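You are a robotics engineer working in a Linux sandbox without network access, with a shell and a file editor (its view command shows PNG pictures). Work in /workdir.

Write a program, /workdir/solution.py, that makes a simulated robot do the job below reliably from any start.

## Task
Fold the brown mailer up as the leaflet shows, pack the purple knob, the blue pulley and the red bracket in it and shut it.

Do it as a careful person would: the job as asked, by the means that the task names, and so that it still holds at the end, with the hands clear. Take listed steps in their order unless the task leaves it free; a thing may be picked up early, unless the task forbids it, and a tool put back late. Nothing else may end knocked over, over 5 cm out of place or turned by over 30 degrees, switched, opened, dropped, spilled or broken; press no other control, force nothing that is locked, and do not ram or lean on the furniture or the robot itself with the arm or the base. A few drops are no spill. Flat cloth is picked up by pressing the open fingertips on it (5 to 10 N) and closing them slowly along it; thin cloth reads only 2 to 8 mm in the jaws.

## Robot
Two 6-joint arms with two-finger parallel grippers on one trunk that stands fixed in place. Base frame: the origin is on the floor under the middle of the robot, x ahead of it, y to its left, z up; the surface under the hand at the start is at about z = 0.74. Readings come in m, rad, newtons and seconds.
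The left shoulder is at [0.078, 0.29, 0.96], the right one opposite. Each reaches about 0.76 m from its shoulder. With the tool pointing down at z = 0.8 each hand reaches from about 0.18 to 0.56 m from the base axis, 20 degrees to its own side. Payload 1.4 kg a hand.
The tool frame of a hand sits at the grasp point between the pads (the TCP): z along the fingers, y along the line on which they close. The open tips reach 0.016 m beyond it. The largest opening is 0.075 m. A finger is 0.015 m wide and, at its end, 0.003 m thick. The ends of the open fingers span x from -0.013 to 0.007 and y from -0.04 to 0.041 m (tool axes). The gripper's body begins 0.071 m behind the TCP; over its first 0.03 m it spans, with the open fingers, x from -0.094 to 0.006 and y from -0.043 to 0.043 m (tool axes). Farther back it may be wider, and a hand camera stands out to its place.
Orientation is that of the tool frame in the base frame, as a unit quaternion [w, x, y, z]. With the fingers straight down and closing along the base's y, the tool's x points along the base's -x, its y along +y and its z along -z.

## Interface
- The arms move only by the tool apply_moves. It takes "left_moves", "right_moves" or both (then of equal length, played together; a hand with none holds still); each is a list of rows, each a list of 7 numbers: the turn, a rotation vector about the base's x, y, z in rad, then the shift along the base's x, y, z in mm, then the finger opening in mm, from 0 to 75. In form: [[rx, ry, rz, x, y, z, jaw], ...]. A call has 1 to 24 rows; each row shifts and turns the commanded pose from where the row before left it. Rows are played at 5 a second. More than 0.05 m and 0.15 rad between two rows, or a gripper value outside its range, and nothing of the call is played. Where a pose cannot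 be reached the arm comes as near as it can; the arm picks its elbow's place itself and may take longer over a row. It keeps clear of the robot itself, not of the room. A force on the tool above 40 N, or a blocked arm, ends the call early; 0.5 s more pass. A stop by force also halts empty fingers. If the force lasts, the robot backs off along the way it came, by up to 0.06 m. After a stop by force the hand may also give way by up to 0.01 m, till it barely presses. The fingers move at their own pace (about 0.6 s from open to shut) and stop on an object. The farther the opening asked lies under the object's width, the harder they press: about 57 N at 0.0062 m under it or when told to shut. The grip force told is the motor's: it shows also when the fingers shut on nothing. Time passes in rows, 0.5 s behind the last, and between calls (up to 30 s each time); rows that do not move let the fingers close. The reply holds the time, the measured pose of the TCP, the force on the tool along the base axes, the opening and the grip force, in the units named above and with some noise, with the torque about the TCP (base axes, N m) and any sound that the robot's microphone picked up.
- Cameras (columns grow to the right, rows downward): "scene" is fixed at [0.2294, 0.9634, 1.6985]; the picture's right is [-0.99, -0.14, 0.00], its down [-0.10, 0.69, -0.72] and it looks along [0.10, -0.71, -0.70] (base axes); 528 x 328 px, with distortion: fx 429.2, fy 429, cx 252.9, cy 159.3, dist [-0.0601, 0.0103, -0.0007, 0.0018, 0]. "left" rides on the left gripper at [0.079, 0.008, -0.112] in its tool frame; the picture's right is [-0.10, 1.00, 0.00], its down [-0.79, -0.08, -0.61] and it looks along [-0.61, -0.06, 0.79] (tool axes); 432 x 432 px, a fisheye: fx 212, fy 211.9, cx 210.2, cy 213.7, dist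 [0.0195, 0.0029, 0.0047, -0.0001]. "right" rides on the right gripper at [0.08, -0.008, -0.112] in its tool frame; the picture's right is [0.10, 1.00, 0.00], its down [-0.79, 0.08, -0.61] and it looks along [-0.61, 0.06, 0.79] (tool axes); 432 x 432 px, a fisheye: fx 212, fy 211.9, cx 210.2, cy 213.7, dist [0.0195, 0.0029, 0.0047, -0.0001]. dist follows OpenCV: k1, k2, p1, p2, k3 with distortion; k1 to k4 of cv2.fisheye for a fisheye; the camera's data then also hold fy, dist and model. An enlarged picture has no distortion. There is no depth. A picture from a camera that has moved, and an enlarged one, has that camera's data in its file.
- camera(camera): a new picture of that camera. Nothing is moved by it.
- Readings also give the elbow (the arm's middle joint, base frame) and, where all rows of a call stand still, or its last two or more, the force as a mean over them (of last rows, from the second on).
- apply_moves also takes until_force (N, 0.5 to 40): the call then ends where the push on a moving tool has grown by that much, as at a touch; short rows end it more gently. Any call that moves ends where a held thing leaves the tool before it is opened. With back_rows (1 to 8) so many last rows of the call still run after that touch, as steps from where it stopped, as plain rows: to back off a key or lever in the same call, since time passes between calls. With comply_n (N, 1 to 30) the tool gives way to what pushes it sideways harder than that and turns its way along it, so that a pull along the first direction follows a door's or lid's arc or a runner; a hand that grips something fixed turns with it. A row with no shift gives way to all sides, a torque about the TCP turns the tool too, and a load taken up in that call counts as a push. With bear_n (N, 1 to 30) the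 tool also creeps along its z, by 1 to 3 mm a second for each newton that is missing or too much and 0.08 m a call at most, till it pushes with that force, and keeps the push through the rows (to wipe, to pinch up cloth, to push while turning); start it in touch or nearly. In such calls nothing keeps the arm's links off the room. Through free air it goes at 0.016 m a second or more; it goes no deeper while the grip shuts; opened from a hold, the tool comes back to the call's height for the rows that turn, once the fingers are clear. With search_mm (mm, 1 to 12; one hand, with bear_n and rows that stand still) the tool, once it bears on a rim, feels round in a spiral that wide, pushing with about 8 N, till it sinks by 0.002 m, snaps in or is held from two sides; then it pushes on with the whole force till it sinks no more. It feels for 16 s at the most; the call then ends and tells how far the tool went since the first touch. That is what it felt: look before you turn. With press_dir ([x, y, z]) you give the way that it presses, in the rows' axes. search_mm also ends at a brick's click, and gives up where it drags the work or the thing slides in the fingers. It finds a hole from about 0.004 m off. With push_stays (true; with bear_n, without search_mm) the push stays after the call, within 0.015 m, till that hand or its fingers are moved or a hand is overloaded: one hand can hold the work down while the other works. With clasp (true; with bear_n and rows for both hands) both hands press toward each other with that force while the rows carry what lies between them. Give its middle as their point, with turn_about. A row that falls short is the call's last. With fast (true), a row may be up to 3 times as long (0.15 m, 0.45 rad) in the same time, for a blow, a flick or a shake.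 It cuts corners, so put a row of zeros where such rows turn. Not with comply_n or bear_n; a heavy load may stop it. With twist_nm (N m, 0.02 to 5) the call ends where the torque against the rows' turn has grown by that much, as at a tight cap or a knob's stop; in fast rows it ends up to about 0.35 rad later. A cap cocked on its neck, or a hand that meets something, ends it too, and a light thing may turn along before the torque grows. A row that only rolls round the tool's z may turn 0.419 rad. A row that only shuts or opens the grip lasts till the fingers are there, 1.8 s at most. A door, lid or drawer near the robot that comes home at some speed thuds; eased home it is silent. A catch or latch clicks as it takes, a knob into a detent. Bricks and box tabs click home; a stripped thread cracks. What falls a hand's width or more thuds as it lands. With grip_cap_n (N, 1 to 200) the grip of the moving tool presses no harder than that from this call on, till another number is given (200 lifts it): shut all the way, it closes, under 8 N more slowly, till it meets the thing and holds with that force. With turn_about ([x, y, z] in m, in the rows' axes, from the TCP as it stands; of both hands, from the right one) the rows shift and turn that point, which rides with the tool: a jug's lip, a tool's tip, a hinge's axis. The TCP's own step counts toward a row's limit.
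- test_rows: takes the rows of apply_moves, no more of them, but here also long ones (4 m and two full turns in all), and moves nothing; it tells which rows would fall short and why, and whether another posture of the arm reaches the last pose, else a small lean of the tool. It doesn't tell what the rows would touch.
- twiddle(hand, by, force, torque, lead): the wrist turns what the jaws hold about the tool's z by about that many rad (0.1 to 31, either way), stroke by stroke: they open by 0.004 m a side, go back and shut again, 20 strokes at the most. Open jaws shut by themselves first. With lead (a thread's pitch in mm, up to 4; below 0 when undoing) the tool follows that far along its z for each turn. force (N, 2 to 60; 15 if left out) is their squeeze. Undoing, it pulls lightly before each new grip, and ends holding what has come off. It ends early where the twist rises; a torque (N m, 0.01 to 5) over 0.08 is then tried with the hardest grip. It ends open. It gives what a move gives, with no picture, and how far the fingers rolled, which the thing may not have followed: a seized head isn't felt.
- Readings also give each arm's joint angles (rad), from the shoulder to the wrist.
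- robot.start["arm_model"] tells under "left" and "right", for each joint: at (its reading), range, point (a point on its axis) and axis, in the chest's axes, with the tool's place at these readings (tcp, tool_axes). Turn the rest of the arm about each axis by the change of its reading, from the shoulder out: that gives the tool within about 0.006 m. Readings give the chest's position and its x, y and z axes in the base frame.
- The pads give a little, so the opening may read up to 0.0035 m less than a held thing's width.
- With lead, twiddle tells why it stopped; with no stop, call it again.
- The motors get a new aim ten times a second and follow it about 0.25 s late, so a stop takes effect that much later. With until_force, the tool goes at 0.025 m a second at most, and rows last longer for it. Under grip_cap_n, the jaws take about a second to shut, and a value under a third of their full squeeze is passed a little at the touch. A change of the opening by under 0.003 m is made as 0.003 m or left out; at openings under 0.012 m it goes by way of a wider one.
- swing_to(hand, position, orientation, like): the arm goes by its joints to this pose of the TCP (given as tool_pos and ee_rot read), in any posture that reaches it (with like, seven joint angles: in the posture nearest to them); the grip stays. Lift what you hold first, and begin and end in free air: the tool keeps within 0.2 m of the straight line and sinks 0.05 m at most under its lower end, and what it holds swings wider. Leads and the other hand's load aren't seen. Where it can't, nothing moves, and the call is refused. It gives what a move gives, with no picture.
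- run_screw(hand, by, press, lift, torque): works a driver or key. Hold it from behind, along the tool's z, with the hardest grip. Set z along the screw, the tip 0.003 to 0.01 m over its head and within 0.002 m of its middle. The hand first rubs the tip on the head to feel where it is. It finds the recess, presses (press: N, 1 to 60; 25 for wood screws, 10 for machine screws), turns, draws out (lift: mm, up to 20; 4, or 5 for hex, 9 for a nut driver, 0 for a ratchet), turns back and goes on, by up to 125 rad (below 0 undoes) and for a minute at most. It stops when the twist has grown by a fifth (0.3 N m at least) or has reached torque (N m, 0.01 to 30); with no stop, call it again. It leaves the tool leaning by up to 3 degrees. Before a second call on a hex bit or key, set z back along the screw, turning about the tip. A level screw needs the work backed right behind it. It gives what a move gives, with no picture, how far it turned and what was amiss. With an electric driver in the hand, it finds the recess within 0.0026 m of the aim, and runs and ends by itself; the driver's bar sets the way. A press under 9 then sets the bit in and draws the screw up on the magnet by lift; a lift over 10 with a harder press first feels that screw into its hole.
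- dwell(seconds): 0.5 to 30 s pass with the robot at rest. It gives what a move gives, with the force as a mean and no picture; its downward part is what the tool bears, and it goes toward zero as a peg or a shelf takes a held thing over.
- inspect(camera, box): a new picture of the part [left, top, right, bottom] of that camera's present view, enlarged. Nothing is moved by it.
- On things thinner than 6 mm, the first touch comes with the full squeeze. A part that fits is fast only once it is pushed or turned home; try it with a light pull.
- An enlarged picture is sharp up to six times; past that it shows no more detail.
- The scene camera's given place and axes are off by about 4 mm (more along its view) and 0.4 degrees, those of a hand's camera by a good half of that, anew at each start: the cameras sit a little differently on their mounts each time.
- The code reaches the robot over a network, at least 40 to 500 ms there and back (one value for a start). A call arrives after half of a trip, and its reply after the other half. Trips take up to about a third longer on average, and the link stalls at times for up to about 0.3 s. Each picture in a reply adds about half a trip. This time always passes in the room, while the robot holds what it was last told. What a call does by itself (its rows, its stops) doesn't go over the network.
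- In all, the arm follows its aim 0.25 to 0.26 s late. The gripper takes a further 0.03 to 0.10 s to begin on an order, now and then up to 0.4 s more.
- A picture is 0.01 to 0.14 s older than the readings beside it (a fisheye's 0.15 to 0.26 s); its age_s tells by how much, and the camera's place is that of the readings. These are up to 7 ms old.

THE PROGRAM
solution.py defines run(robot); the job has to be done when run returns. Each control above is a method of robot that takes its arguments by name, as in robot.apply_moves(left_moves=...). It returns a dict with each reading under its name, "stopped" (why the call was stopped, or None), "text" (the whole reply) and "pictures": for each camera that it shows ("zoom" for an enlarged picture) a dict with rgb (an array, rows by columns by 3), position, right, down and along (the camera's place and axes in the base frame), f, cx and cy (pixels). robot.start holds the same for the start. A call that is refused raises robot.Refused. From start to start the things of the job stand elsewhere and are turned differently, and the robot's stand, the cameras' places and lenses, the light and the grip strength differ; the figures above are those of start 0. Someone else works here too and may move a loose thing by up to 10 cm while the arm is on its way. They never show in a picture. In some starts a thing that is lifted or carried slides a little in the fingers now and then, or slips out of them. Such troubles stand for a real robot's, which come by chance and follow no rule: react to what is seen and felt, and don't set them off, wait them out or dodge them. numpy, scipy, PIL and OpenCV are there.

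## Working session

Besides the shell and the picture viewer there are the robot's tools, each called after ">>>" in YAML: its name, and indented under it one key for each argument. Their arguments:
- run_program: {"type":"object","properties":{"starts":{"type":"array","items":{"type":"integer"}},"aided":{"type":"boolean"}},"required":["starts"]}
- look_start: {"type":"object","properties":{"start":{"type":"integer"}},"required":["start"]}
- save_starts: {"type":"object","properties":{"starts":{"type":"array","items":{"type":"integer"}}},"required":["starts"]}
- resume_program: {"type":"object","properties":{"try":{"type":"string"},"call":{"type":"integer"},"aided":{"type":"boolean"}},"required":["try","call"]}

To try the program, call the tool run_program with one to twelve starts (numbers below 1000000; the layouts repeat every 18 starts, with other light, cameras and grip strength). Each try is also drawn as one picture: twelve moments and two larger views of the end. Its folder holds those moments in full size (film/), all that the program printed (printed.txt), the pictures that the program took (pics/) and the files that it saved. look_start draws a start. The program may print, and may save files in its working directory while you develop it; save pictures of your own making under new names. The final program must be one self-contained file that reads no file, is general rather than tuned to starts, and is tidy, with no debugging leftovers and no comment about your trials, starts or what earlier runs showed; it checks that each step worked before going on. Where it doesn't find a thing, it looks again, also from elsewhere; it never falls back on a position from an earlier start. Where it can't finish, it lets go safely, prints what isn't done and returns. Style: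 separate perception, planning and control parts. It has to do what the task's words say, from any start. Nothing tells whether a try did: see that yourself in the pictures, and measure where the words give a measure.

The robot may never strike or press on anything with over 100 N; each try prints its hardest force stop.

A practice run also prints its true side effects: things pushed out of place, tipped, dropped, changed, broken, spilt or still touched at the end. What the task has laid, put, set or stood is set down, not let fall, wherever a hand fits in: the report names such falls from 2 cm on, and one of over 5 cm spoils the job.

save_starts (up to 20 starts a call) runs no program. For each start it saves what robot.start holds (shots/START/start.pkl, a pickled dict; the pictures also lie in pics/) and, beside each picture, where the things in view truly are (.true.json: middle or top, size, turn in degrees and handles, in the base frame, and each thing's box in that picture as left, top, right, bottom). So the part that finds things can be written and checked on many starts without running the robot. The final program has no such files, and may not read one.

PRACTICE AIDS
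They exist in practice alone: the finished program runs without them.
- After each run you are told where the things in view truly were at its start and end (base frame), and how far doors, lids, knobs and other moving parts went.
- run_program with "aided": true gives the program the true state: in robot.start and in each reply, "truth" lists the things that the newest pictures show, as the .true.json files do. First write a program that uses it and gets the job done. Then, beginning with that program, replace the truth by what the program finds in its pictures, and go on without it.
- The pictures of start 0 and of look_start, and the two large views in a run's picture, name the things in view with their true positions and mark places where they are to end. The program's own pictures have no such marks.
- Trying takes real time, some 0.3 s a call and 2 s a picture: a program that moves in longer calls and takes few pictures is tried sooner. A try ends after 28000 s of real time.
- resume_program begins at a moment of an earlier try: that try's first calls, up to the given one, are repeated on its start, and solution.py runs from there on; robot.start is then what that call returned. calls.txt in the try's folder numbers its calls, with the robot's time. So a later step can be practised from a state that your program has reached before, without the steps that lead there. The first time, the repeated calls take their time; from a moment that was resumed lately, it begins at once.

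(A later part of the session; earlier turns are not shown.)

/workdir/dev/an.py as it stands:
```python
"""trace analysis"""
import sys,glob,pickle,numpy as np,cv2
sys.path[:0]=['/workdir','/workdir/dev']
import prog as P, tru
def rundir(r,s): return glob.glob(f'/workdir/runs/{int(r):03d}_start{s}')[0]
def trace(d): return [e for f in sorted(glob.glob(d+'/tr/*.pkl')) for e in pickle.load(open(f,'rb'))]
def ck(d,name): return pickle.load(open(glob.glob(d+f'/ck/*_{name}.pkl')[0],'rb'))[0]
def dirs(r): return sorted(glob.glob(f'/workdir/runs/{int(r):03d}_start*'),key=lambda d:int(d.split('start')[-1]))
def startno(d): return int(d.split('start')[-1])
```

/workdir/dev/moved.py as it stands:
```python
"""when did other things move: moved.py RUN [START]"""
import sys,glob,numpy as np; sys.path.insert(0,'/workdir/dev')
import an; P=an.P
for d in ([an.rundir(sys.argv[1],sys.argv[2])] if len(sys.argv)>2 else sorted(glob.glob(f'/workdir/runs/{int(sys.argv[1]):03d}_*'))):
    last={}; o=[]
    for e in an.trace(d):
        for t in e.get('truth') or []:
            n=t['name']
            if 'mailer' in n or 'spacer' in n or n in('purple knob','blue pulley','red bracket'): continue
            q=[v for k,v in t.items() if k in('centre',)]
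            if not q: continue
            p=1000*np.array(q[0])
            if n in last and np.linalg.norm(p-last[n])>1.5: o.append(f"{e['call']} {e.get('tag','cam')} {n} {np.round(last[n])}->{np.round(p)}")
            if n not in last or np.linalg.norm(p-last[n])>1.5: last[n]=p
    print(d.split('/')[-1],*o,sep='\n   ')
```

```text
truly, parts that move: brown mailer right inner wall turns from 90 (shut) to 0 (open) degrees: 0 at the start, 0 to 113.2 on the way, 97.6 at the end; brown mailer right wall top turns from 90 (shut) to 0 (open) degrees: 0 at the start, 0 to 98.9 on the way, 81.6 at the end; brown mailer right outer wall turns from 90 (shut) to 0 (open) degrees: 0 at the start, 0 to 90.4 on the way, 89.6 at the end; brown mailer right front ear turns from 90 (shut) to 0 (open) degrees: -0 at the start, -0 to 168.2 on the way, 89.5 at the end; brown mailer right back ear turns from 90 (shut) to 0 (open) degrees: 0 at the start, -41.8 to 152.4 on the way, 89.6 at the end; brown mailer left outer wall turns from 90 (shut) to 0 (open) degrees: 0 at the start, 0 to 90.4 on the way, 89.6 at the end; brown mailer left wall top turns from 90 (shut) to 0 (open) degrees: 0 at the start, 0 to 98.7 on the way, 80.5 at the end; brown mailer left back ear turns from 90 (shut) to 0 (open) degrees: 0 at the start, -41.8 to 164.4 on the way, 89.6 at the end
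t 751.9 calls 523 cpu 28

start 237782: the program ran to its end; ended at 813 s after 491 calls; force stops 0; side effects: none; picture: runs/076_start237782/film.png
truly, at the start (base frame, m): brown mailer middle [0.334, -0.041, 0.741], turned -107.0 degrees; purple knob middle [0.512, 0.137, 0.75], turned -25.0 degrees; brown mailer inside top [0.337, -0.042, 0.743], turned -107.0 degrees; blue pulley middle [0.494, -0.355, 0.75], turned 173.0 degrees; red bracket middle [0.346, -0.38, 0.75], turned 149.0 degrees; brown mailer front wall middle [0.248, -0.014, 0.741], turned to 0.0 degrees (shut 90.0, open 0.0); brown mailer left front ear middle [0.285, 0.103, 0.741], turned to -0.0 degrees (shut 90.0, open 0.0); brown mailer left outer wall middle [0.372, 0.081, 0.741], turned to 0.0 degrees (shut 90.0, open 0.0); brown mailer right inner wall middle [0.276, -0.224, 0.741], turned to 0.0 degrees (shut 90.0, open 0.0); brown mailer right front ear middle [0.212, -0.131, 0.741], turned to -0.0 degrees (shut 90.0, open 0.0); brown mailer left wall top middle [0.381, 0.112, 0.741], turned to 0.0 degrees (shut 90.0, open 0.0); brown mailer right wall top middle [0.286, -0.193, 0.741], turned to 0.0 degrees (shut 90.0, open 0.0); brown mailer back wall middle [0.42, -0.068, 0.741], turned to -0.0 degrees (shut 90.0, open 0.0); brown mailer right outer wall middle [0.296, -0.162, 0.741], turned to 0.0 degrees (shut 90.0, open 0.0); brown mailer left inner wall middle [0.391, 0.142, 0.741], turned to 0.0 degrees (shut 90.0, open 0.0); brown mailer right back ear middle [0.382, -0.184, 0.741], turned to 0.0 degrees (shut 90.0, open 0.0)
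truly, at the end (base frame, m): brown mailer right wall top middle [0.393, -0.173, 0.8], turned to 81.5 degrees (shut 90.0, open 0.0); brown mailer left wall top middle [0.391, 0.017, 0.8], turned to 80.5 degrees (shut 90.0, open 0.0); brown mailer right lid wing middle [0.392, -0.163, 0.776], turned to 94.2 degrees (shut 90.0, open 0.0); brown mailer right outer wall middle [0.393, -0.176, 0.771], turned to 89.6 degrees (shut 90.0, open 0.0); brown mailer right inner wall middle [0.393, -0.169, 0.772], turned to 97.7 degrees (shut 90.0, open 0.0); brown mailer left lid wing middle [0.391, 0.009, 0.776], turned to 91.0 degrees (shut 90.0, open 0.0); brown mailer left inner wall middle [0.391, 0.014, 0.772], turned to 98.7 degrees (shut 90.0, open 0.0); brown mailer left outer wall middle [0.391, 0.021, 0.771], turned to 89.6 degrees (shut 90.0, open 0.0); brown mailer lid middle [0.392, -0.078, 0.797], turned to 90.9 degrees (shut 90.0, open 0.0); brown mailer front wall middle [0.33, -0.078, 0.77], turned to 89.2 degrees (shut 90.0, open 0.0); brown mailer tuck flap middle [0.333, -0.078, 0.769], turned to 88.6 degrees (shut 90.0, open 0.0); brown mailer back wall middle [0.453, -0.077, 0.771], turned to 91.3 degrees (shut 90.0, open 0.0); red hex driver middle [0.535, 0.284, 0.818], turned -90.0 degrees; crank middle [0.406, -0.46, 0.766], turned 90.0 degrees; spool pinion middle [0.476, -0.446, 0.774], turned -90.0 degrees; crank gear middle [0.476, -0.516, 0.783], turned -90.0 degrees
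truly, parts that move: brown mailer front wall turns from 90 (shut) to 0 (open) degrees: 0 at the start, 0 to 89.6 on the way, 89.2 at the end; brown mailer left front ear turns from 90 (shut) to 0 (open) degrees: -0 at the start, -0.4 to 156.8 on the way, 89.5 at the end; brown mailer left outer wall turns from 90 (shut) to 0 (open) degrees: 0 at the start, 0 to 90.4 on the way, 89.6 at the end; brown mailer right inner wall turns from 90 (shut) to 0 (open) degrees: 0 at the start, 0 to 106.7 on the way, 97.7 at the end; brown mailer right front ear turns from 90 (shut) to 0 (open) degrees: -0 at the start, -0 to 167.9 on the way, 89.5 at the end; brown mailer left wall top turns from 90 (shut) to 0 (open) degrees: 0 at the start, 0 to 99.2 on the way, 80.5 at the end; brown mailer right wall top turns from 90 (shut) to 0 (open) degrees: 0 at the start, 0 to 98.6 on the way, 81.5 at the end; brown mailer back wall turns from 90 (shut) to 0 (open) degrees: -0 at the start, -0 to 148.3 on the way, 91.3 at the end
t 811.9 calls 491 cpu 30

start 352130: the program ran to its end; ended at 849 s after 510 calls; force stops 0; side effects: none; picture: runs/076_start352130/film.png
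truly, at the start (base frame, m): brown mailer middle [0.327, 0.101, 0.741], turned -98.0 degrees; purple knob middle [0.488, 0.296, 0.75], turned -76.0 degrees; brown mailer inside top [0.331, 0.101, 0.743], turned -98.0 degrees; blue pulley middle [0.379, -0.214, 0.75], turned 84.0 degrees; red bracket middle [0.459, -0.208, 0.75], turned 30.0 degrees; brown mailer right inner wall middle [0.299, -0.088, 0.741], turned to 0.0 degrees (shut 90.0, open 0.0); brown mailer right wall top middle [0.303, -0.057, 0.741], turned to 0.0 degrees (shut 90.0, open 0.0); brown mailer right outer wall middle [0.308, -0.025, 0.741], turned to 0.0 degrees (shut 90.0, open 0.0); brown mailer right back ear middle [0.397, -0.032, 0.741], turned to 0.0 degrees (shut 90.0, open 0.0); brown mailer right front ear middle [0.221, -0.007, 0.741], turned to -0.0 degrees (shut 90.0, open 0.0); brown mailer right lid wing middle [0.49, -0.032, 0.741], turned to 0.0 degrees (shut 90.0, open 0.0); brown mailer left front ear middle [0.256, 0.235, 0.741], turned to -0.0 degrees (shut 90.0, open 0.0); brown mailer front wall middle [0.237, 0.115, 0.741], turned to 0.0 degrees (shut 90.0, open 0.0); brown mailer back wall middle [0.416, 0.088, 0.741], turned to -0.0 degrees (shut 90.0, open 0.0); brown mailer left outer wall middle [0.345, 0.228, 0.741], turned to 0.0 degrees (shut 90.0, open 0.0); brown mailer left wall top middle [0.35, 0.26, 0.741], turned to 0.0 degrees (shut 90.0, open 0.0)
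truly, at the end (base frame, m): brown mailer right wall top middle [0.364, -0.06, 0.8], turned to 81.8 degrees (shut 90.0, open 0.0); brown mailer left wall top middle [0.356, 0.13, 0.8], turned to 80.5 degrees (shut 90.0, open 0.0); brown mailer right lid wing middle [0.364, -0.051, 0.776], turned to 92.5 degrees (shut 90.0, open 0.0); brown mailer left lid wing middle [0.357, 0.121, 0.776], turned to 92.9 degrees (shut 90.0, open 0.0); brown mailer right outer wall middle [0.364, -0.063, 0.771], turned to 89.6 degrees (shut 90.0, open 0.0); brown mailer right inner wall middle [0.364, -0.056, 0.772], turned to 97.4 degrees (shut 90.0, open 0.0); brown mailer left inner wall middle [0.356, 0.126, 0.772], turned to 98.7 degrees (shut 90.0, open 0.0); brown mailer left outer wall middle [0.356, 0.133, 0.771], turned to 89.6 degrees (shut 90.0, open 0.0); brown mailer lid middle [0.361, 0.035, 0.797], turned to 91.1 degrees (shut 90.0, open 0.0); brown mailer front wall middle [0.298, 0.033, 0.77], turned to 89.3 degrees (shut 90.0, open 0.0); brown mailer tuck flap middle [0.301, 0.033, 0.769], turned to 88.5 degrees (shut 90.0, open 0.0); brown mailer back wall middle [0.421, 0.038, 0.771], turned to 91.1 degrees (shut 90.0, open 0.0); crank middle [0.406, -0.31, 0.766], turned 90.0 degrees; spool pinion middle [0.476, -0.296, 0.774], turned -90.0 degrees; crank gear middle [0.476, -0.366, 0.783], turned -90.0 degrees; red hex driver middle [0.535, 0.434, 0.818], turned -90.0 degrees
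truly, parts that move: brown mailer right inner wall turns from 90 (shut) to 0 (open) degrees: 0 at the start, 0 to 110.5 on the way, 97.4 at the end; brown mailer right wall top turns from 90 (shut) to 0 (open) degrees: 0 at the start, 0 to 99 on the way, 81.8 at the end; brown mailer right outer wall turns from 90 (shut) to 0 (open) degrees: 0 at the start, 0 to 90.5 on the way, 89.6 at the end; brown mailer right back ear turns from 90 (shut) to 0 (open) degrees: 0 at the start, -31.9 to 156.1 on the way, 89.6 at the end; brown mailer right front ear turns from 90 (shut) to 0 (open) degrees: -0 at the start, -0 to 170 on the way, 89.5 at the end; brown mailer right lid wing turns from 90 (shut) to 0 (open) degrees: 0 at the start, -19.8 to 156.2 on the way, 92.5 at the end; brown mailer left front ear turns from 90 (shut) to 0 (open) degrees: -0 at the start, -0.2 to 165.8 on the way, 89.5 at the end; brown mailer front wall turns from 90 (shut) to 0 (open) degrees: 0 at the start, 0 to 91.3 on the way, 89.3 at the end
t 848.3 calls 510 cpu 27

start 64049: the program ran to its end; ended at 711 s after 484 calls; force stops 0; side effects: none; picture: runs/076_start64049/film.png
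truly, at the start (base frame, m): brown mailer middle [0.279, -0.103, 0.741], turned -83.0 degrees; purple knob middle [0.529, 0.101, 0.75], turned -85.0 degrees; brown mailer inside top [0.283, -0.102, 0.743], turned -83.0 degrees; blue pulley middle [0.413, -0.35, 0.75], turned 91.0 degrees; red bracket middle [0.512, -0.269, 0.75], turned 156.0 degrees; brown mailer left outer wall middle [0.264, 0.024, 0.741], turned to 0.0 degrees (shut 90.0, open 0.0); brown mailer left wall top middle [0.26, 0.056, 0.741], turned to 0.0 degrees (shut 90.0, open 0.0); brown mailer left inner wall middle [0.256, 0.088, 0.741], turned to 0.0 degrees (shut 90.0, open 0.0); brown mailer left back ear middle [0.353, 0.029, 0.741], turned to 0.0 degrees (shut 90.0, open 0.0); brown mailer left front ear middle [0.176, 0.008, 0.741], turned to -0.0 degrees (shut 90.0, open 0.0); brown mailer back wall middle [0.369, -0.092, 0.741], turned to -0.0 degrees (shut 90.0, open 0.0); brown mailer front wall middle [0.189, -0.113, 0.741], turned to 0.0 degrees (shut 90.0, open 0.0); brown mailer left lid wing middle [0.446, 0.026, 0.741], turned to 0.0 degrees (shut 90.0, open 0.0); brown mailer right wall top middle [0.297, -0.261, 0.741], turned to 0.0 degrees (shut 90.0, open 0.0); brown mailer right outer wall middle [0.294, -0.229, 0.741], turned to 0.0 degrees (shut 90.0, open 0.0); brown mailer right inner wall middle [0.301, -0.293, 0.741], turned to 0.0 degrees (shut 90.0, open 0.0)
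truly, at the end (base frame, m): brown mailer right wall top middle [0.373, -0.151, 0.8], turned to 81.0 degrees (shut 90.0, open 0.0); brown mailer left wall top middle [0.36, 0.039, 0.8], turned to 80.7 degrees (shut 90.0, open 0.0); brown mailer left lid wing middle [0.36, 0.03, 0.776], turned to 91.4 degrees (shut 90.0, open 0.0); brown mailer right lid wing middle [0.372, -0.142, 0.776], turned to 93.5 degrees (shut 90.0, open 0.0); brown mailer right outer wall middle [0.373, -0.155, 0.771], turned to 89.6 degrees (shut 90.0, open 0.0); brown mailer right inner wall middle [0.372, -0.147, 0.772], turned to 98.2 degrees (shut 90.0, open 0.0); brown mailer left inner wall middle [0.36, 0.035, 0.772], turned to 98.5 degrees (shut 90.0, open 0.0); brown mailer left outer wall middle [0.359, 0.042, 0.771], turned to 89.6 degrees (shut 90.0, open 0.0); brown mailer lid middle [0.366, -0.056, 0.797], turned to 90.8 degrees (shut 90.0, open 0.0); brown mailer front wall middle [0.304, -0.061, 0.77], turned to 89.1 degrees (shut 90.0, open 0.0); brown mailer tuck flap middle [0.307, -0.06, 0.769], turned to 88.7 degrees (shut 90.0, open 0.0); brown mailer back wall middle [0.427, -0.052, 0.771], turned to 91.3 degrees (shut 90.0, open 0.0); red hex driver middle [0.535, 0.284, 0.818], turned -90.0 degrees; crank middle [0.406, -0.46, 0.766], turned 90.0 degrees; spool pinion middle [0.476, -0.446, 0.774], turned -90.0 degrees; tool stand middle [0.503, 0.33, 0.763], turned -90.0 degrees
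truly, parts that move: brown mailer left outer wall turns from 90 (shut) to 0 (open) degrees: 0 at the start, 0 to 90 on the way, 89.6 at the end; brown mailer left wall top turns from 90 (shut) to 0 (open) degrees: 0 at the start, 0 to 98.5 on the way, 80.7 at the end; brown mailer left inner wall turns from 90 (shut) to 0 (open) degrees: 0 at the start, 0 to 111.5 on the way, 98.5 at the end; brown mailer left back ear turns from 90 (shut) to 0 (open) degrees: 0 at the start, -28 to 162.3 on the way, 89.6 at the end; brown mailer left front ear turns from 90 (shut) to 0 (open) degrees: -0 at the start, -0 to 160.4 on the way, 89.5 at the end; brown mailer back wall turns from 90 (shut) to 0 (open) degrees: -0 at the start, -0 to 148.1 on the way, 91.3 at the end; brown mailer front wall turns from 90 (shut) to 0 (open) degrees: 0 at the start, 0 to 89.6 on the way, 89.1 at the end; brown mailer left lid wing turns from 90 (shut) to 0 (open) degrees: 0 at the start, 0 to 155.1 on the way, 91.4 at the end
t 711.1 calls 484 cpu 31

start 495030: the program ran to its end; ended at 793 s after 494 calls; force stops 0; side effects: none; picture: runs/076_start495030/film.png
truly, at the start (base frame, m): brown mailer middle [0.355, -0.009, 0.741], turned -53.0 degrees; purple knob middle [0.619, 0.214, 0.75], turned -129.0 degrees; brown mailer inside top [0.358, -0.007, 0.743], turned -53.0 degrees; blue pulley middle [0.28, -0.224, 0.75], turned 66.0 degrees; red bracket middle [0.534, -0.237, 0.75], turned -96.0 degrees; brown mailer right front ear middle [0.356, -0.16, 0.741], turned to -0.0 degrees (shut 90.0, open 0.0); crank middle [0.356, -0.36, 0.766], turned 90.0 degrees; spool pinion middle [0.426, -0.346, 0.774], turned -90.0 degrees; brown mailer right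 wall top middle [0.45, -0.137, 0.741], turned to 0.0 degrees (shut 90.0, open 0.0); brown mailer right outer wall middle [0.431, -0.111, 0.741], turned to 0.0 degrees (shut 90.0, open 0.0); brown mailer right inner wall middle [0.469, -0.163, 0.741], turned to 0.0 degrees (shut 90.0, open 0.0); brown mailer left outer wall middle [0.279, 0.093, 0.741], turned to 0.0 degrees (shut 90.0, open 0.0); brown mailer left wall top middle [0.26, 0.119, 0.741], turned to 0.0 degrees (shut 90.0, open 0.0); brown mailer front wall middle [0.283, -0.063, 0.741], turned to 0.0 degrees (shut 90.0, open 0.0); brown mailer left inner wall middle [0.241, 0.145, 0.741], turned to 0.0 degrees (shut 90.0, open 0.0); brown mailer left front ear middle [0.21, 0.036, 0.741], turned to -0.0 degrees (shut 90.0, open 0.0)
truly, at the end (base frame, m): brown mailer left wall top middle [0.355, 0.083, 0.8], turned to 80.6 degrees (shut 90.0, open 0.0); brown mailer right wall top middle [0.368, -0.107, 0.8], turned to 81.3 degrees (shut 90.0, open 0.0); brown mailer left lid wing middle [0.356, 0.074, 0.776], turned to 91.8 degrees (shut 90.0, open 0.0); brown mailer left inner wall middle [0.355, 0.079, 0.772], turned to 98.6 degrees (shut 90.0, open 0.0); brown mailer right lid wing middle [0.367, -0.097, 0.776], turned to 95.1 degrees (shut 90.0, open 0.0); brown mailer left outer wall middle [0.355, 0.087, 0.771], turned to 89.6 degrees (shut 90.0, open 0.0); brown mailer right outer wall middle [0.368, -0.11, 0.771], turned to 89.6 degrees (shut 90.0, open 0.0); brown mailer right inner wall middle [0.367, -0.103, 0.772], turned to 98.0 degrees (shut 90.0, open 0.0); brown mailer lid middle [0.362, -0.012, 0.797], turned to 91.0 degrees (shut 90.0, open 0.0); brown mailer front wall middle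 [0.3, -0.016, 0.77], turned to 89.2 degrees (shut 90.0, open 0.0); brown mailer tuck flap middle [0.303, -0.016, 0.769], turned to 88.6 degrees (shut 90.0, open 0.0); brown mailer back wall middle [0.422, -0.008, 0.771], turned to 91.2 degrees (shut 90.0, open 0.0); crank middle [0.356, -0.36, 0.766], turned 90.0 degrees; spool pinion middle [0.426, -0.346, 0.774], turned -90.0 degrees; red hex driver middle [0.485, 0.384, 0.818], turned -90.0 degrees; crank gear middle [0.426, -0.416, 0.783], turned -90.0 degrees
truly, parts that move: brown mailer right front ear turns from 90 (shut) to 0 (open) degrees: -0 at the start, -0 to 168.1 on the way, 89.5 at the end; brown mailer right wall top turns from 90 (shut) to 0 (open) degrees: 0 at the start, -0.1 to 98.8 on the way, 81.3 at the end; brown mailer right outer wall turns from 90 (shut) to 0 (open) degrees: 0 at the start, 0 to 90.4 on the way, 89.6 at the end; brown mailer right inner wall turns from 90 (shut) to 0 (open) degrees: 0 at the start, 0 to 109.2 on the way, 98 at the end; brown mailer left outer wall turns from 90 (shut) to 0 (open) degrees: 0 at the start, 0 to 90 on the way, 89.6 at the end; brown mailer left wall top turns from 90 (shut) to 0 (open) degrees: 0 at the start, 0 to 98.5 on the way, 80.6 at the end; brown mailer front wall turns from 90 (shut) to 0 (open) degrees: 0 at the start, 0 to 90 on the way, 89.2 at the end; brown mailer left inner wall turns from 90 (shut) to 0 (open) degrees: 0 at the start, 0 to 110.6 on the way, 98.6 at the end
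While folding the back wall: an arm would meet the robot or the other arm
t 792.2 calls 494 cpu 30

start 281749: the program ran to its end; ended at 734 s after 483 calls; force stops 0; side effects: none; picture: runs/076_start281749/film.png
truly, at the start (base frame, m): brown mailer middle [0.369, -0.002, 0.741], turned -97.0 degrees; purple knob middle [0.638, 0.151, 0.75], turned -125.0 degrees; brown mailer inside top [0.373, -0.003, 0.743], turned -97.0 degrees; blue pulley middle [0.572, -0.274, 0.75], turned 41.0 degrees; red bracket middle [0.464, -0.272, 0.75], turned 70.0 degrees; brown mailer right inner wall middle [0.346, -0.192, 0.741], turned to 0.0 degrees (shut 90.0, open 0.0); brown mailer front wall middle [0.28, 0.009, 0.741], turned to 0.0 degrees (shut 90.0, open 0.0); brown mailer left front ear middle [0.296, 0.13, 0.741], turned to -0.0 degrees (shut 90.0, open 0.0); brown mailer right wall top middle [0.35, -0.161, 0.741], turned to 0.0 degrees (shut 90.0, open 0.0); brown mailer right outer wall middle [0.353, -0.129, 0.741], turned to 0.0 degrees (shut 90.0, open 0.0); brown mailer right front ear middle [0.266, -0.113, 0.741], turned to -0.0 degrees (shut 90.0, open 0.0); brown mailer left outer wall middle [0.385, 0.124, 0.741], turned to 0.0 degrees (shut 90.0, open 0.0); brown mailer left wall top middle [0.389, 0.157, 0.741], turned to 0.0 degrees (shut 90.0, open 0.0); brown mailer right back ear middle [0.443, -0.134, 0.741], turned to 0.0 degrees (shut 90.0, open 0.0); crank middle [0.456, -0.36, 0.766], turned 90.0 degrees; brown mailer left inner wall middle [0.393, 0.188, 0.741], turned to 0.0 degrees (shut 90.0, open 0.0)
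truly, at the end (base frame, m): brown mailer right wall top middle [0.357, -0.137, 0.8], turned to 80.7 degrees (shut 90.0, open 0.0); brown mailer left wall top middle [0.373, 0.052, 0.8], turned to 82.5 degrees (shut 90.0, open 0.0); brown mailer right lid wing middle [0.357, -0.129, 0.779], turned to 90.9 degrees (shut 90.0, open 0.0); brown mailer left lid wing middle [0.371, 0.043, 0.779], turned to 92.5 degrees (shut 90.0, open 0.0); brown mailer right outer wall middle [0.357, -0.141, 0.771], turned to 89.6 degrees (shut 90.0, open 0.0); brown mailer right inner wall middle [0.357, -0.134, 0.772], turned to 98.5 degrees (shut 90.0, open 0.0); brown mailer left outer wall middle [0.374, 0.056, 0.771], turned to 89.6 degrees (shut 90.0, open 0.0); brown mailer left inner wall middle [0.373, 0.049, 0.772], turned to 96.7 degrees (shut 90.0, open 0.0); brown mailer lid middle [0.366, -0.043, 0.801], turned to 87.9 degrees (shut 90.0, open 0.0); brown mailer tuck flap middle [0.307, -0.037, 0.776], turned to 91.6 degrees (shut 90.0, open 0.0); brown mailer front wall middle [0.304, -0.037, 0.77], turned to 89.4 degrees (shut 90.0, open 0.0); brown mailer back wall middle [0.426, -0.048, 0.771], turned to 90.9 degrees (shut 90.0, open 0.0); crank middle [0.456, -0.362, 0.766], turned 90.0 degrees; spool pinion middle [0.525, -0.348, 0.774], turned -89.0 degrees; bearing plate middle [0.37, -0.47, 0.744], turned -90.0 degrees; spacer tube middle [0.457, -0.452, 0.763], turned -90.0 degrees
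truly, parts that move: brown mailer right inner wall turns from 90 (shut) to 0 (open) degrees: 0 at the start, 0 to 110.4 on the way, 98.5 at the end; brown mailer front wall turns from 90 (shut) to 0 (open) degrees: 0 at the start, 0 to 90.1 on the way, 89.4 at the end; brown mailer left front ear turns from 90 (shut) to 0 (open) degrees: -0 at the start, -0 to 171.3 on the way, 89.5 at the end; brown mailer right wall top turns from 90 (shut) to 0 (open) degrees: 0 at the start, -0.1 to 98.2 on the way, 80.7 at the end; brown mailer right outer wall turns from 90 (shut) to 0 (open) degrees: 0 at the start, -1.4 to 90.4 on the way, 89.6 at the end; brown mailer right front ear turns from 90 (shut) to 0 (open) degrees: -0 at the start, -0.2 to 162.4 on the way, 89.5 at the end; brown mailer left outer wall turns from 90 (shut) to 0 (open) degrees: 0 at the start, 0 to 90.4 on the way, 89.6 at the end; brown mailer left wall top turns from 90 (shut) to 0 (open) degrees: 0 at the start, 0 to 98.3 on the way, 82.5 at the end
t 733.1 calls 483 cpu 38

start 334011: the program ran to its end; ended at 685 s after 489 calls; force stops 0; side effects: none; picture: runs/076_start334011/film.png
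truly, at the start (base frame, m): brown mailer middle [0.389, 0.052, 0.741], turned -107.0 degrees; purple knob middle [0.637, 0.262, 0.75], turned 110.0 degrees; brown mailer inside top [0.393, 0.051, 0.743], turned -107.0 degrees; blue pulley middle [0.462, -0.197, 0.75], turned -128.0 degrees; red bracket middle [0.375, -0.236, 0.75], turned -28.0 degrees; brown mailer right inner wall middle [0.335, -0.131, 0.741], turned to 0.0 degrees (shut 90.0, open 0.0); brown mailer right wall top middle [0.344, -0.101, 0.741], turned to 0.0 degrees (shut 90.0, open 0.0); brown mailer right outer wall middle [0.353, -0.07, 0.741], turned to 0.0 degrees (shut 90.0, open 0.0); brown mailer right front ear middle [0.269, -0.039, 0.741], turned to -0.0 degrees (shut 90.0, open 0.0); brown mailer right back ear middle [0.44, -0.09, 0.741], turned to 0.0 degrees (shut 90.0, open 0.0); brown mailer left front ear middle [0.339, 0.195, 0.741], turned to -0.0 degrees (shut 90.0, open 0.0); brown mailer front wall middle [0.303, 0.078, 0.741], turned to 0.0 degrees (shut 90.0, open 0.0); brown mailer back wall middle [0.476, 0.026, 0.741], turned to -0.0 degrees (shut 90.0, open 0.0); brown mailer right lid wing middle [0.532, -0.103, 0.741], turned to 0.0 degrees (shut 90.0, open 0.0); brown mailer left outer wall middle [0.426, 0.174, 0.741], turned to 0.0 degrees (shut 90.0, open 0.0); brown mailer left wall top middle [0.435, 0.205, 0.741], turned to 0.0 degrees (shut 90.0, open 0.0)
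truly, at the end (base frame, m): brown mailer left wall top middle [0.358, 0.082, 0.8], turned to 80.5 degrees (shut 90.0, open 0.0); brown mailer right wall top middle [0.371, -0.108, 0.8], turned to 82.1 degrees (shut 90.0, open 0.0); brown mailer left lid wing middle [0.359, 0.073, 0.776], turned to 92.2 degrees (shut 90.0, open 0.0); brown mailer left inner wall middle [0.359, 0.079, 0.772], turned to 98.7 degrees (shut 90.0, open 0.0); brown mailer left outer wall middle [0.358, 0.086, 0.771], turned to 89.6 degrees (shut 90.0, open 0.0); brown mailer right lid wing middle [0.37, -0.099, 0.776], turned to 92.2 degrees (shut 90.0, open 0.0); brown mailer right outer wall middle [0.371, -0.111, 0.771], turned to 89.6 degrees (shut 90.0, open 0.0); brown mailer right inner wall middle [0.37, -0.104, 0.772], turned to 97.1 degrees (shut 90.0, open 0.0); brown mailer lid middle [0.365, -0.013, 0.797], turned to 90.9 degrees (shut 90.0, open 0.0); brown mailer front wall middle [0.303, -0.017, 0.77], turned to 89.1 degrees (shut 90.0, open 0.0); brown mailer tuck flap middle [0.306, -0.016, 0.769], turned to 88.7 degrees (shut 90.0, open 0.0); brown mailer back wall middle [0.425, -0.009, 0.771], turned to 91.3 degrees (shut 90.0, open 0.0); crank middle [0.456, -0.36, 0.766], turned 90.0 degrees; spool pinion middle [0.526, -0.346, 0.774], turned -90.0 degrees; crank gear middle [0.526, -0.416, 0.783], turned -90.0 degrees; spacer tube middle [0.456, -0.45, 0.763], turned -90.0 degrees
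truly, parts that move: brown mailer right inner wall turns from 90 (shut) to 0 (open) degrees: 0 at the start, -0.5 to 108.4 on the way, 97.1 at the end; brown mailer right wall top turns from 90 (shut) to 0 (open) degrees: 0 at the start, -0.7 to 98.5 on the way, 82.1 at the end; brown mailer right outer wall turns from 90 (shut) to 0 (open) degrees: 0 at the start, 0 to 90.4 on the way, 89.6 at the end; brown mailer right front ear turns from 90 (shut) to 0 (open) degrees: -0 at the start, -0 to 169.9 on the way, 89.5 at the end; brown mailer right back ear turns from 90 (shut) to 0 (open) degrees: 0 at the start, -27.8 to 151.2 on the way, 89.6 at the end; brown mailer left front ear turns from 90 (shut) to 0 (open) degrees: -0 at the start, -0 to 164.1 on the way, 89.5 at the end; brown mailer front wall turns from 90 (shut) to 0 (open) degrees: 0 at the start, 0 to 89.5 on the way, 89.1 at the end; brown mailer back wall turns from 90 (shut) to 0 (open) degrees: -0 at the start, -0 to 147.9 on the way, 91.3 at the end
t 685.1 calls 489 cpu 29

start 357327: the program ran to its end; ended at 895 s after 482 calls; force stops 0; side effects: none; picture: runs/076_start357327/film.png
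truly, at the start (base frame, m): brown mailer middle [0.329, 0.055, 0.741], turned -113.0 degrees; purple knob middle [0.509, 0.237, 0.75], turned 167.0 degrees; brown mailer inside top [0.333, 0.053, 0.743], turned -113.0 degrees; blue pulley middle [0.555, -0.232, 0.75], turned -51.0 degrees; red bracket middle [0.389, -0.203, 0.75], turned 54.0 degrees; brown mailer right back ear middle [0.363, -0.093, 0.741], turned to 0.0 degrees (shut 90.0, open 0.0); brown mailer right inner wall middle [0.253, -0.121, 0.741], turned to 0.0 degrees (shut 90.0, open 0.0); crank middle [0.406, -0.31, 0.766], turned 90.0 degrees; brown mailer right wall top middle [0.266, -0.092, 0.741], turned to 0.0 degrees (shut 90.0, open 0.0); brown mailer right lid wing middle [0.452, -0.116, 0.741], turned to 0.0 degrees (shut 90.0, open 0.0); brown mailer right outer wall middle [0.279, -0.062, 0.741], turned to 0.0 degrees (shut 90.0, open 0.0); spool pinion middle [0.476, -0.296, 0.774], turned -90.0 degrees; brown mailer left front ear middle [0.296, 0.203, 0.741], turned to -0.0 degrees (shut 90.0, open 0.0); brown mailer left outer wall middle [0.38, 0.172, 0.741], turned to 0.0 degrees (shut 90.0, open 0.0); brown mailer front wall middle [0.246, 0.091, 0.741], turned to 0.0 degrees (shut 90.0, open 0.0); brown mailer left wall top middle [0.392, 0.202, 0.741], turned to 0.0 degrees (shut 90.0, open 0.0)
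truly, at the end (base frame, m): brown mailer left wall top middle [0.371, 0.131, 0.8], turned to 81.6 degrees (shut 90.0, open 0.0); brown mailer right wall top middle [0.354, -0.059, 0.8], turned to 80.6 degrees (shut 90.0, open 0.0); brown mailer left lid wing middle [0.37, 0.121, 0.776], turned to 94.2 degrees (shut 90.0, open 0.0); brown mailer right lid wing middle [0.354, -0.05, 0.776], turned to 91.9 degrees (shut 90.0, open 0.0); brown mailer left outer wall middle [0.372, 0.134, 0.771], turned to 89.6 degrees (shut 90.0, open 0.0); brown mailer left inner wall middle [0.371, 0.127, 0.772], turned to 97.6 degrees (shut 90.0, open 0.0); brown mailer right outer wall middle [0.353, -0.062, 0.771], turned to 89.6 degrees (shut 90.0, open 0.0); brown mailer right inner wall middle [0.354, -0.055, 0.772], turned to 98.6 degrees (shut 90.0, open 0.0); brown mailer lid middle [0.363, 0.036, 0.797], turned to 91.0 degrees (shut 90.0, open 0.0); brown mailer front wall middle [0.301, 0.042, 0.77], turned to 89.3 degrees (shut 90.0, open 0.0); brown mailer tuck flap middle [0.304, 0.041, 0.769], turned to 88.6 degrees (shut 90.0, open 0.0); brown mailer back wall middle [0.423, 0.03, 0.771], turned to 91.2 degrees (shut 90.0, open 0.0); crank middle [0.406, -0.31, 0.766], turned 90.0 degrees; spool pinion middle [0.476, -0.296, 0.774], turned -90.0 degrees; red hex driver middle [0.535, 0.434, 0.818], turned -90.0 degrees; crank gear middle [0.476, -0.366, 0.783], turned -90.0 degrees
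truly, parts that move: brown mailer right back ear turns from 90 (shut) to 0 (open) degrees: 0 at the start, -26.2 to 161 on the way, 89.6 at the end; brown mailer right inner wall turns from 90 (shut) to 0 (open) degrees: 0 at the start, 0 to 108.3 on the way, 98.6 at the end; brown mailer right wall top turns from 90 (shut) to 0 (open) degrees: 0 at the start, 0 to 98.6 on the way, 80.6 at the end; brown mailer right lid wing turns from 90 (shut) to 0 (open) degrees: 0 at the start, 0 to 155.2 on the way, 91.9 at the end; brown mailer right outer wall turns from 90 (shut) to 0 (open) degrees: 0 at the start, 0 to 90.5 on the way, 89.6 at the end; brown mailer left front ear turns from 90 (shut) to 0 (open) degrees: -0 at the start, -0 to 172 on the way, 89.5 at the end; brown mailer left outer wall turns from 90 (shut) to 0 (open) degrees: 0 at the start, 0 to 90.4 on the way, 89.6 at the end; brown mailer front wall turns from 90 (shut) to 0 (open) degrees: 0 at the start, 0 to 89.7 on the way, 89.3 at the end
t 893.7 calls 482 cpu 26

start 889613: the program ran to its end; ended at 886 s after 469 calls; force stops 0; side effects: none; picture: runs/076_start889613/film.png
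truly, at the start (base frame, m): brown mailer middle [0.374, -0.089, 0.741], turned -88.0 degrees; purple knob middle [0.559, 0.2, 0.75], turned -150.0 degrees; brown mailer inside top [0.378, -0.089, 0.743], turned -88.0 degrees; blue pulley middle [0.263, -0.311, 0.75], turned 73.0 degrees; red bracket middle [0.521, -0.28, 0.75], turned 109.0 degrees; brown mailer right front ear middle [0.288, -0.214, 0.741], turned to -0.0 degrees (shut 90.0, open 0.0); brown mailer right wall top middle [0.378, -0.249, 0.741], turned to 0.0 degrees (shut 90.0, open 0.0); brown mailer right outer wall middle [0.377, -0.217, 0.741], turned to 0.0 degrees (shut 90.0, open 0.0); brown mailer right inner wall middle [0.379, -0.281, 0.741], turned to 0.0 degrees (shut 90.0, open 0.0); brown mailer front wall middle [0.283, -0.092, 0.741], turned to 0.0 degrees (shut 90.0, open 0.0); brown mailer left front ear middle [0.281, 0.03, 0.741], turned to -0.0 degrees (shut 90.0, open 0.0); brown mailer right back ear middle [0.466, -0.209, 0.741], turned to 0.0 degrees (shut 90.0, open 0.0); crank middle [0.406, -0.41, 0.766], turned 90.0 degrees; brown mailer left wall top middle [0.369, 0.07, 0.741], turned to 0.0 degrees (shut 90.0, open 0.0); brown mailer left outer wall middle [0.37, 0.038, 0.741], turned to 0.0 degrees (shut 90.0, open 0.0); brown mailer left inner wall middle [0.368, 0.102, 0.741], turned to 0.0 degrees (shut 90.0, open 0.0)
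truly, at the end (base frame, m): brown mailer left wall top middle [0.371, 0.06, 0.8], turned to 81.2 degrees (shut 90.0, open 0.0); brown mailer right wall top middle [0.359, -0.13, 0.8], turned to 80.5 degrees (shut 90.0, open 0.0); brown mailer left lid wing middle [0.37, 0.049, 0.776], turned to 96.1 degrees (shut 90.0, open 0.0); brown mailer right lid wing middle [0.359, -0.121, 0.776], turned to 92.4 degrees (shut 90.0, open 0.0); brown mailer left inner wall middle [0.371, 0.056, 0.772], turned to 98.0 degrees (shut 90.0, open 0.0); brown mailer left outer wall middle [0.372, 0.063, 0.771], turned to 89.6 degrees (shut 90.0, open 0.0); brown mailer right outer wall middle [0.358, -0.134, 0.771], turned to 89.6 degrees (shut 90.0, open 0.0); brown mailer right inner wall middle [0.359, -0.127, 0.772], turned to 98.7 degrees (shut 90.0, open 0.0); brown mailer lid middle [0.365, -0.035, 0.797], turned to 90.9 degrees (shut 90.0, open 0.0); brown mailer front wall middle [0.303, -0.031, 0.77], turned to 89.1 degrees (shut 90.0, open 0.0); red hex driver middle [0.535, 0.334, 0.818], turned -90.0 degrees; crank middle [0.406, -0.41, 0.766], turned 90.0 degrees; spool pinion middle [0.476, -0.396, 0.774], turned -90.0 degrees; crank gear middle [0.476, -0.466, 0.783], turned -90.0 degrees; tool stand middle [0.503, 0.38, 0.763], turned -90.0 degrees; gear holder middle [0.443, -0.471, 0.747], turned -90.0 degrees
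truly, parts that move: brown mailer right front ear turns from 90 (shut) to 0 (open) degrees: -0 at the start, -3 to 162.3 on the way, 89.5 at the end; brown mailer right wall top turns from 90 (shut) to 0 (open) degrees: 0 at the start, 0 to 98.5 on the way, 80.5 at the end; brown mailer right outer wall turns from 90 (shut) to 0 (open) degrees: 0 at the start, 0 to 90.5 on the way, 89.6 at the end; brown mailer right inner wall turns from 90 (shut) to 0 (open) degrees: 0 at the start, 0 to 109.9 on the way, 98.7 at the end; brown mailer front wall turns from 90 (shut) to 0 (open) degrees: 0 at the start, -3.6 to 89.9 on the way, 89.1 at the end; brown mailer left front ear turns from 90 (shut) to 0 (open) degrees: -0 at the start, -0 to 164.7 on the way, 89.5 at the end; brown mailer right back ear turns from 90 (shut) to 0 (open) degrees: 0 at the start, -54 to 166.7 on the way, 89.6 at the end; brown mailer left wall top turns from 90 (shut) to 0 (open) degrees: 0 at the start, 0 to 98.8 on the way, 81.2 at the end
t 884.2 calls 469 cpu 27

start 518722: the program ran to its end; ended at 754 s after 484 calls; force stops 0; side effects: none; picture: runs/076_start518722/film.png
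truly, at the start (base frame, m): brown mailer middle [0.286, 0.096, 0.741], turned -111.0 degrees; purple knob middle [0.506, 0.277, 0.75], turned 40.0 degrees; brown mailer inside top [0.289, 0.095, 0.743], turned -111.0 degrees; blue pulley middle [0.436, -0.224, 0.75], turned -147.0 degrees; red bracket middle [0.216, -0.187, 0.75], turned -112.0 degrees; brown mailer left outer wall middle [0.331, 0.216, 0.741], turned to 0.0 degrees (shut 90.0, open 0.0); brown mailer left back ear middle [0.412, 0.179, 0.741], turned to 0.0 degrees (shut 90.0, open 0.0); brown mailer left wall top middle [0.342, 0.246, 0.741], turned to 0.0 degrees (shut 90.0, open 0.0); brown mailer back wall middle [0.371, 0.064, 0.741], turned to -0.0 degrees (shut 90.0, open 0.0); brown mailer left inner wall middle [0.353, 0.276, 0.741], turned to 0.0 degrees (shut 90.0, open 0.0); brown mailer right back ear middle [0.326, -0.05, 0.741], turned to 0.0 degrees (shut 90.0, open 0.0); brown mailer left front ear middle [0.245, 0.242, 0.741], turned to -0.0 degrees (shut 90.0, open 0.0); brown mailer right inner wall middle [0.218, -0.083, 0.741], turned to 0.0 degrees (shut 90.0, open 0.0); brown mailer right wall top middle [0.229, -0.053, 0.741], turned to 0.0 degrees (shut 90.0, open 0.0); brown mailer left lid wing middle [0.493, 0.134, 0.741], turned to 0.0 degrees (shut 90.0, open 0.0); brown mailer right lid wing middle [0.417, -0.069, 0.741], turned to 0.0 degrees (shut 90.0, open 0.0)
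truly, at the end (base frame, m): brown mailer left wall top middle [0.373, 0.145, 0.8], turned to 82.4 degrees (shut 90.0, open 0.0); brown mailer right wall top middle [0.36, -0.045, 0.8], turned to 80.5 degrees (shut 90.0, open 0.0); brown mailer left lid wing middle [0.372, 0.134, 0.776], turned to 96.0 degrees (shut 90.0, open 0.0); brown mailer right lid wing middle [0.36, -0.038, 0.776], turned to 89.0 degrees (shut 90.0, open 0.0); brown mailer left outer wall middle [0.373, 0.148, 0.771], turned to 89.6 degrees (shut 90.0, open 0.0); brown mailer left inner wall middle [0.373, 0.141, 0.772], turned to 96.8 degrees (shut 90.0, open 0.0); brown mailer right inner wall middle [0.36, -0.042, 0.772], turned to 98.7 degrees (shut 90.0, open 0.0); brown mailer right outer wall middle [0.36, -0.049, 0.771], turned to 89.6 degrees (shut 90.0, open 0.0); brown mailer lid middle [0.367, 0.05, 0.797], turned to 91.0 degrees (shut 90.0, open 0.0); brown mailer front wall middle [0.305, 0.054, 0.77], turned to 89.3 degrees (shut 90.0, open 0.0); brown mailer tuck flap middle [0.308, 0.054, 0.769], turned to 88.5 degrees (shut 90.0, open 0.0); brown mailer back wall middle [0.427, 0.045, 0.771], turned to 91.2 degrees (shut 90.0, open 0.0); crank middle [0.356, -0.31, 0.766], turned 90.0 degrees; spool pinion middle [0.426, -0.296, 0.774], turned -90.0 degrees; red hex driver middle [0.485, 0.434, 0.818], turned -90.0 degrees; crank gear middle [0.426, -0.366, 0.783], turned -90.0 degrees
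truly, parts that move: brown mailer left outer wall turns from 90 (shut) to 0 (open) degrees: 0 at the start, 0 to 90.4 on the way, 89.6 at the end; brown mailer left back ear turns from 90 (shut) to 0 (open) degrees: 0 at the start, -40.1 to 153.9 on the way, 89.5 at the end; brown mailer left wall top turns from 90 (shut) to 0 (open) degrees: 0 at the start, 0 to 98.7 on the way, 82.4 at the end; brown mailer back wall turns from 90 (shut) to 0 (open) degrees: -0 at the start, -0 to 151 on the way, 91.2 at the end; brown mailer left inner wall turns from 90 (shut) to 0 (open) degrees: 0 at the start, 0 to 110.7 on the way, 96.8 at the end; brown mailer right back ear turns from 90 (shut) to 0 (open) degrees: 0 at the start, -40.1 to 165.1 on the way, 89.6 at the end; brown mailer left front ear turns from 90 (shut) to 0 (open) degrees: -0 at the start, -0 to 169.8 on the way, 89.5 at the end; brown mailer right inner wall turns from 90 (shut) to 0 (open) degrees: 0 at the start, 0 to 105.5 on the way, 98.7 at the end
t 753.5 calls 484 cpu 27
```

```bash
cd /workdir && python3 dev/lids.py 76 2>&1 | tail -30; python3 dev/moved.py 76 2>&1 | tail -20; head -30 dev/lids.py
```

```text
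076_start281749
   137 crease_back:1710 crank [ 456. -360.  766.]->[ 456. -362.  766.]
   308 pick:2078 spool pinion [ 526. -346.  774.]->[ 525. -348.  774.]
   336 pick:2078 crank gear [ 526. -416.  783.]->[ 526. -418.  783.]
   336 pick:2078 gear holder [ 493. -421.  747.]->[ 493. -423.  747.]
076_start334011
076_start352130
076_start357327
076_start438927
   134 bring_to_place:1671 crank [506.  -3. 766.]->[508.  -2. 766.]
   160 crease_back:1710 bearing plate [ 523. -141.  744.]->[ 525. -141.  744.]
   177 fold_front:1738 bearing plate [ 525. -141.  744.]->[ 527. -140.  744.]
076_start461440
076_start495030
076_start518722
076_start548295
   136 bring_to_place:1671 crank [506.  -3. 766.]->[509.  -1. 766.]
   162 crease_back:1710 bearing plate [ 523. -141.  744.]->[ 525. -142.  744.]
076_start64049
076_start889613
import sys,glob,numpy as np
sys.path.insert(0,'/workdir/dev')
import pt,an,tru; P=an.P
for run in sys.argv[1:]:
  for d in sorted(glob.glob(f'/workdir/runs/{int(run):03d}_*')):
    out=[]; before=None; lids=[]; stage=0
    for e,m,tb in pt.truths(d):
        if e['kind']=='step' and 'front wall' in e['tag']: stage=1
        if e['kind']=='step' and 'first side' in e['tag']: stage=2
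        if e['kind'] not in('move','look') or tb is None: continue
        if stage==1 and e['kind']=='look': lids.append(round(tb['lid']))
        if e['tag'].startswith('shut'):
            if not out: out.append(f"T{before['tuck']:.0f} w{before['wing']:.0f} {before['wing_r']:.0f} |")
            out.append(f"{tb['lid']:.0f},{tb['tuck']:.0f}"+(f" seen {P.Box(*e['box'])['lid']:.1f}" if e['kind']=='look' else ''))
        before=tb
    if out: print(d[-7:],' '.join(out),'| lid in 1st side',min(lids),max(lids))
```

View /workdir/runs/076_start281749/film.png

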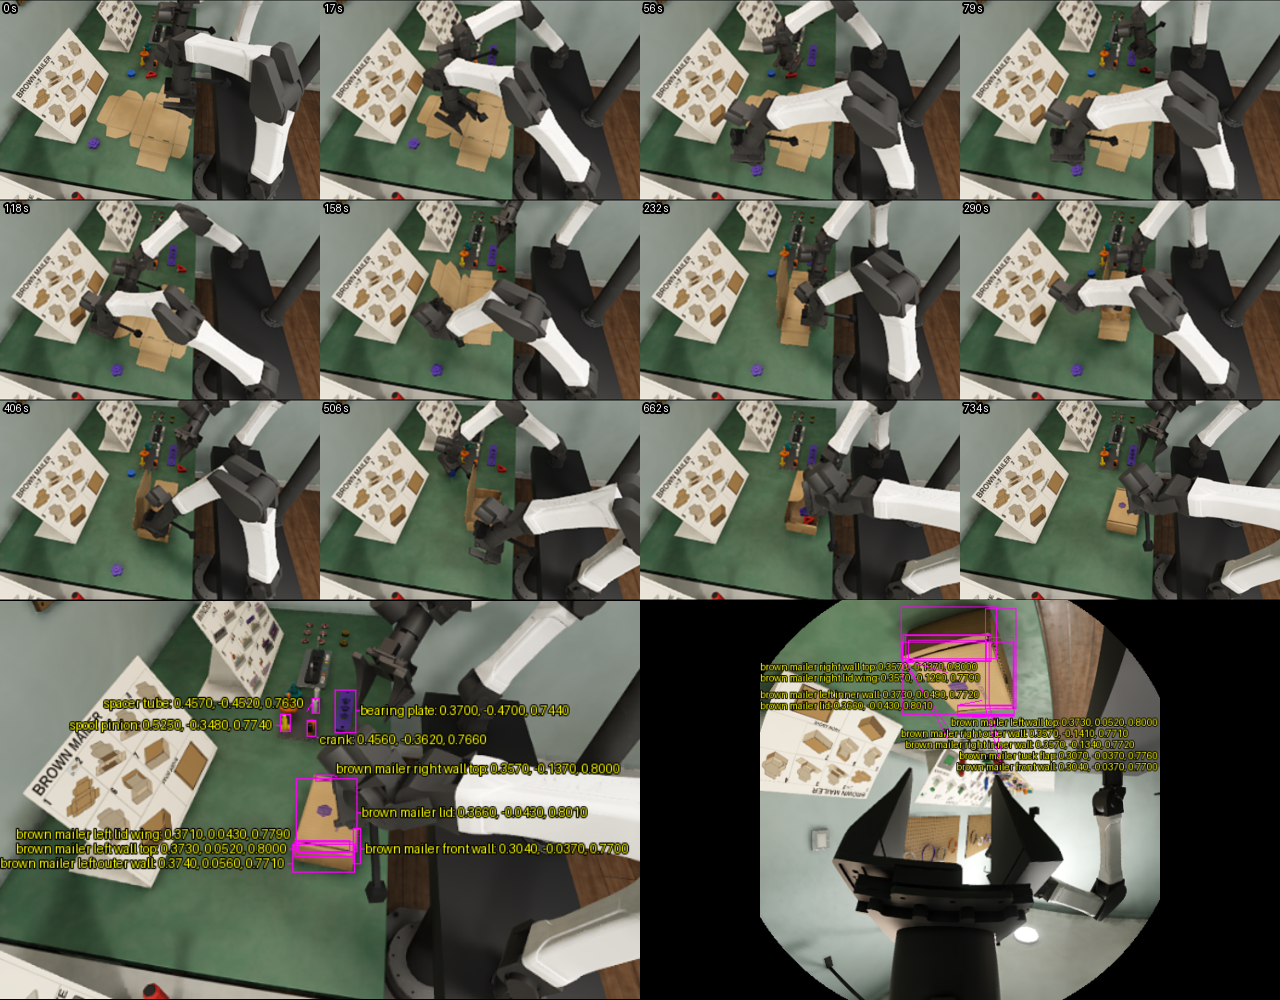

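```bash
cd /workdir && sed -i "s/e\['tag'\].startswith('shut')/e['tag'].split(':')[0] in('lower','press_home','close')/" dev/lids.py && python3 dev/lids.py 76 73 68 2>&1 | tail -40
```

```text
t237782 T72 w91 94 | -0,72 8,133 76,127 75,101 91,89 91,89 91,89 91,89 seen 88.5 | lid in 1st side 0 0
t281749 T77 w93 91 | -0,77 5,142 79,126 76,100 91,89 88,92 88,92 88,92 seen 86.6 | lid in 1st side 1 1
t334011 T77 w92 92 | -0,77 9,138 81,128 78,99 91,89 91,89 91,89 91,89 seen 88.6 | lid in 1st side -1 0
t352130 T74 w93 92 | 2,74 12,135 80,117 77,100 91,89 91,88 91,88 91,88 seen 88.4 | lid in 1st side 0 2
t357327 T76 w94 92 | 0,76 7,142 77,134 75,100 91,89 91,89 91,89 91,89 seen 88.5 | lid in 1st side 0 0
t438927 T74 w88 93 | 0,74 9,131 80,114 79,98 91,89 91,89 91,89 91,89 seen 89.1 | lid in 1st side 0 0
t461440 T78 w92 92 | -0,78 8,133 81,118 77,100 91,89 91,89 90,89 91,89 seen 88.2 | lid in 1st side -2 1
t495030 T76 w92 95 | -0,76 8,132 80,112 77,99 91,89 91,89 91,89 91,89 seen 88.5 | lid in 1st side -1 0
t518722 T72 w96 86 | -1,72 6,136 80,118 78,99 91,89 91,88 91,88 91,88 seen 88.7 | lid in 1st side -1 0
t548295 T76 w93 94 | -0,76 8,134 80,126 76,100 91,89 91,89 91,89 91,89 seen 88.6 | lid in 1st side 0 0
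rt64049 T74 w92 94 | -0,74 9,138 80,126 77,99 91,89 91,89 91,89 91,89 seen 87.1 | lid in 1st side -1 0
t889613 T74 w96 92 | -0,74 8,132 76,134 73,102 91,89 91,89 91,89 91,89 seen 87.5 | lid in 1st side 0 0
t139456 T76 w94 92 | 0,76 8,132 75,136 70,102 91,89 91,89 90,89 91,89 seen 88.5 | lid in 1st side -1 1
t158851 T76 w92 93 | -0,76 8,140 75,138 74,101 91,89 91,89 91,89 91,89 seen 89.2 | lid in 1st side 0 0
t248038 T71 w95 88 | -1,71 8,133 80,117 78,99 91,89 91,88 91,88 91,88 seen 88.7 | lid in 1st side -1 0
t301257 T77 w93 90 | -0,77 6,144 78,133 76,100 91,89 91,89 91,89 91,89 seen 89.2 | lid in 1st side -1 0
t448177 T76 w94 88 | -1,76 6,140 77,132 76,101 91,89 91,89 90,89 91,89 seen 87.3 | lid in 1st side 0 0
t557447 T73 w92 94 | 0,73 9,136 81,121 77,99 91,89 91,89 91,89 91,89 seen 88.3 | lid in 1st side 0 0
t671817 T75 w91 92 | 1,75 12,136 82,116 80,98 91,89 91,88 91,88 91,88 seen 88.9 | lid in 1st side -1 0
rt74798 T75 w91 94 | 0,75 8,134 80,117 77,100 91,89 91,89 91,89 91,89 seen 88.2 | lid in 1st side 0 0
t898035 T76 w88 90 | 0,76 8,128 79,103 78,99 91,89 91,89 91,89 91,89 seen 88.4 | lid in 1st side 0 2
```

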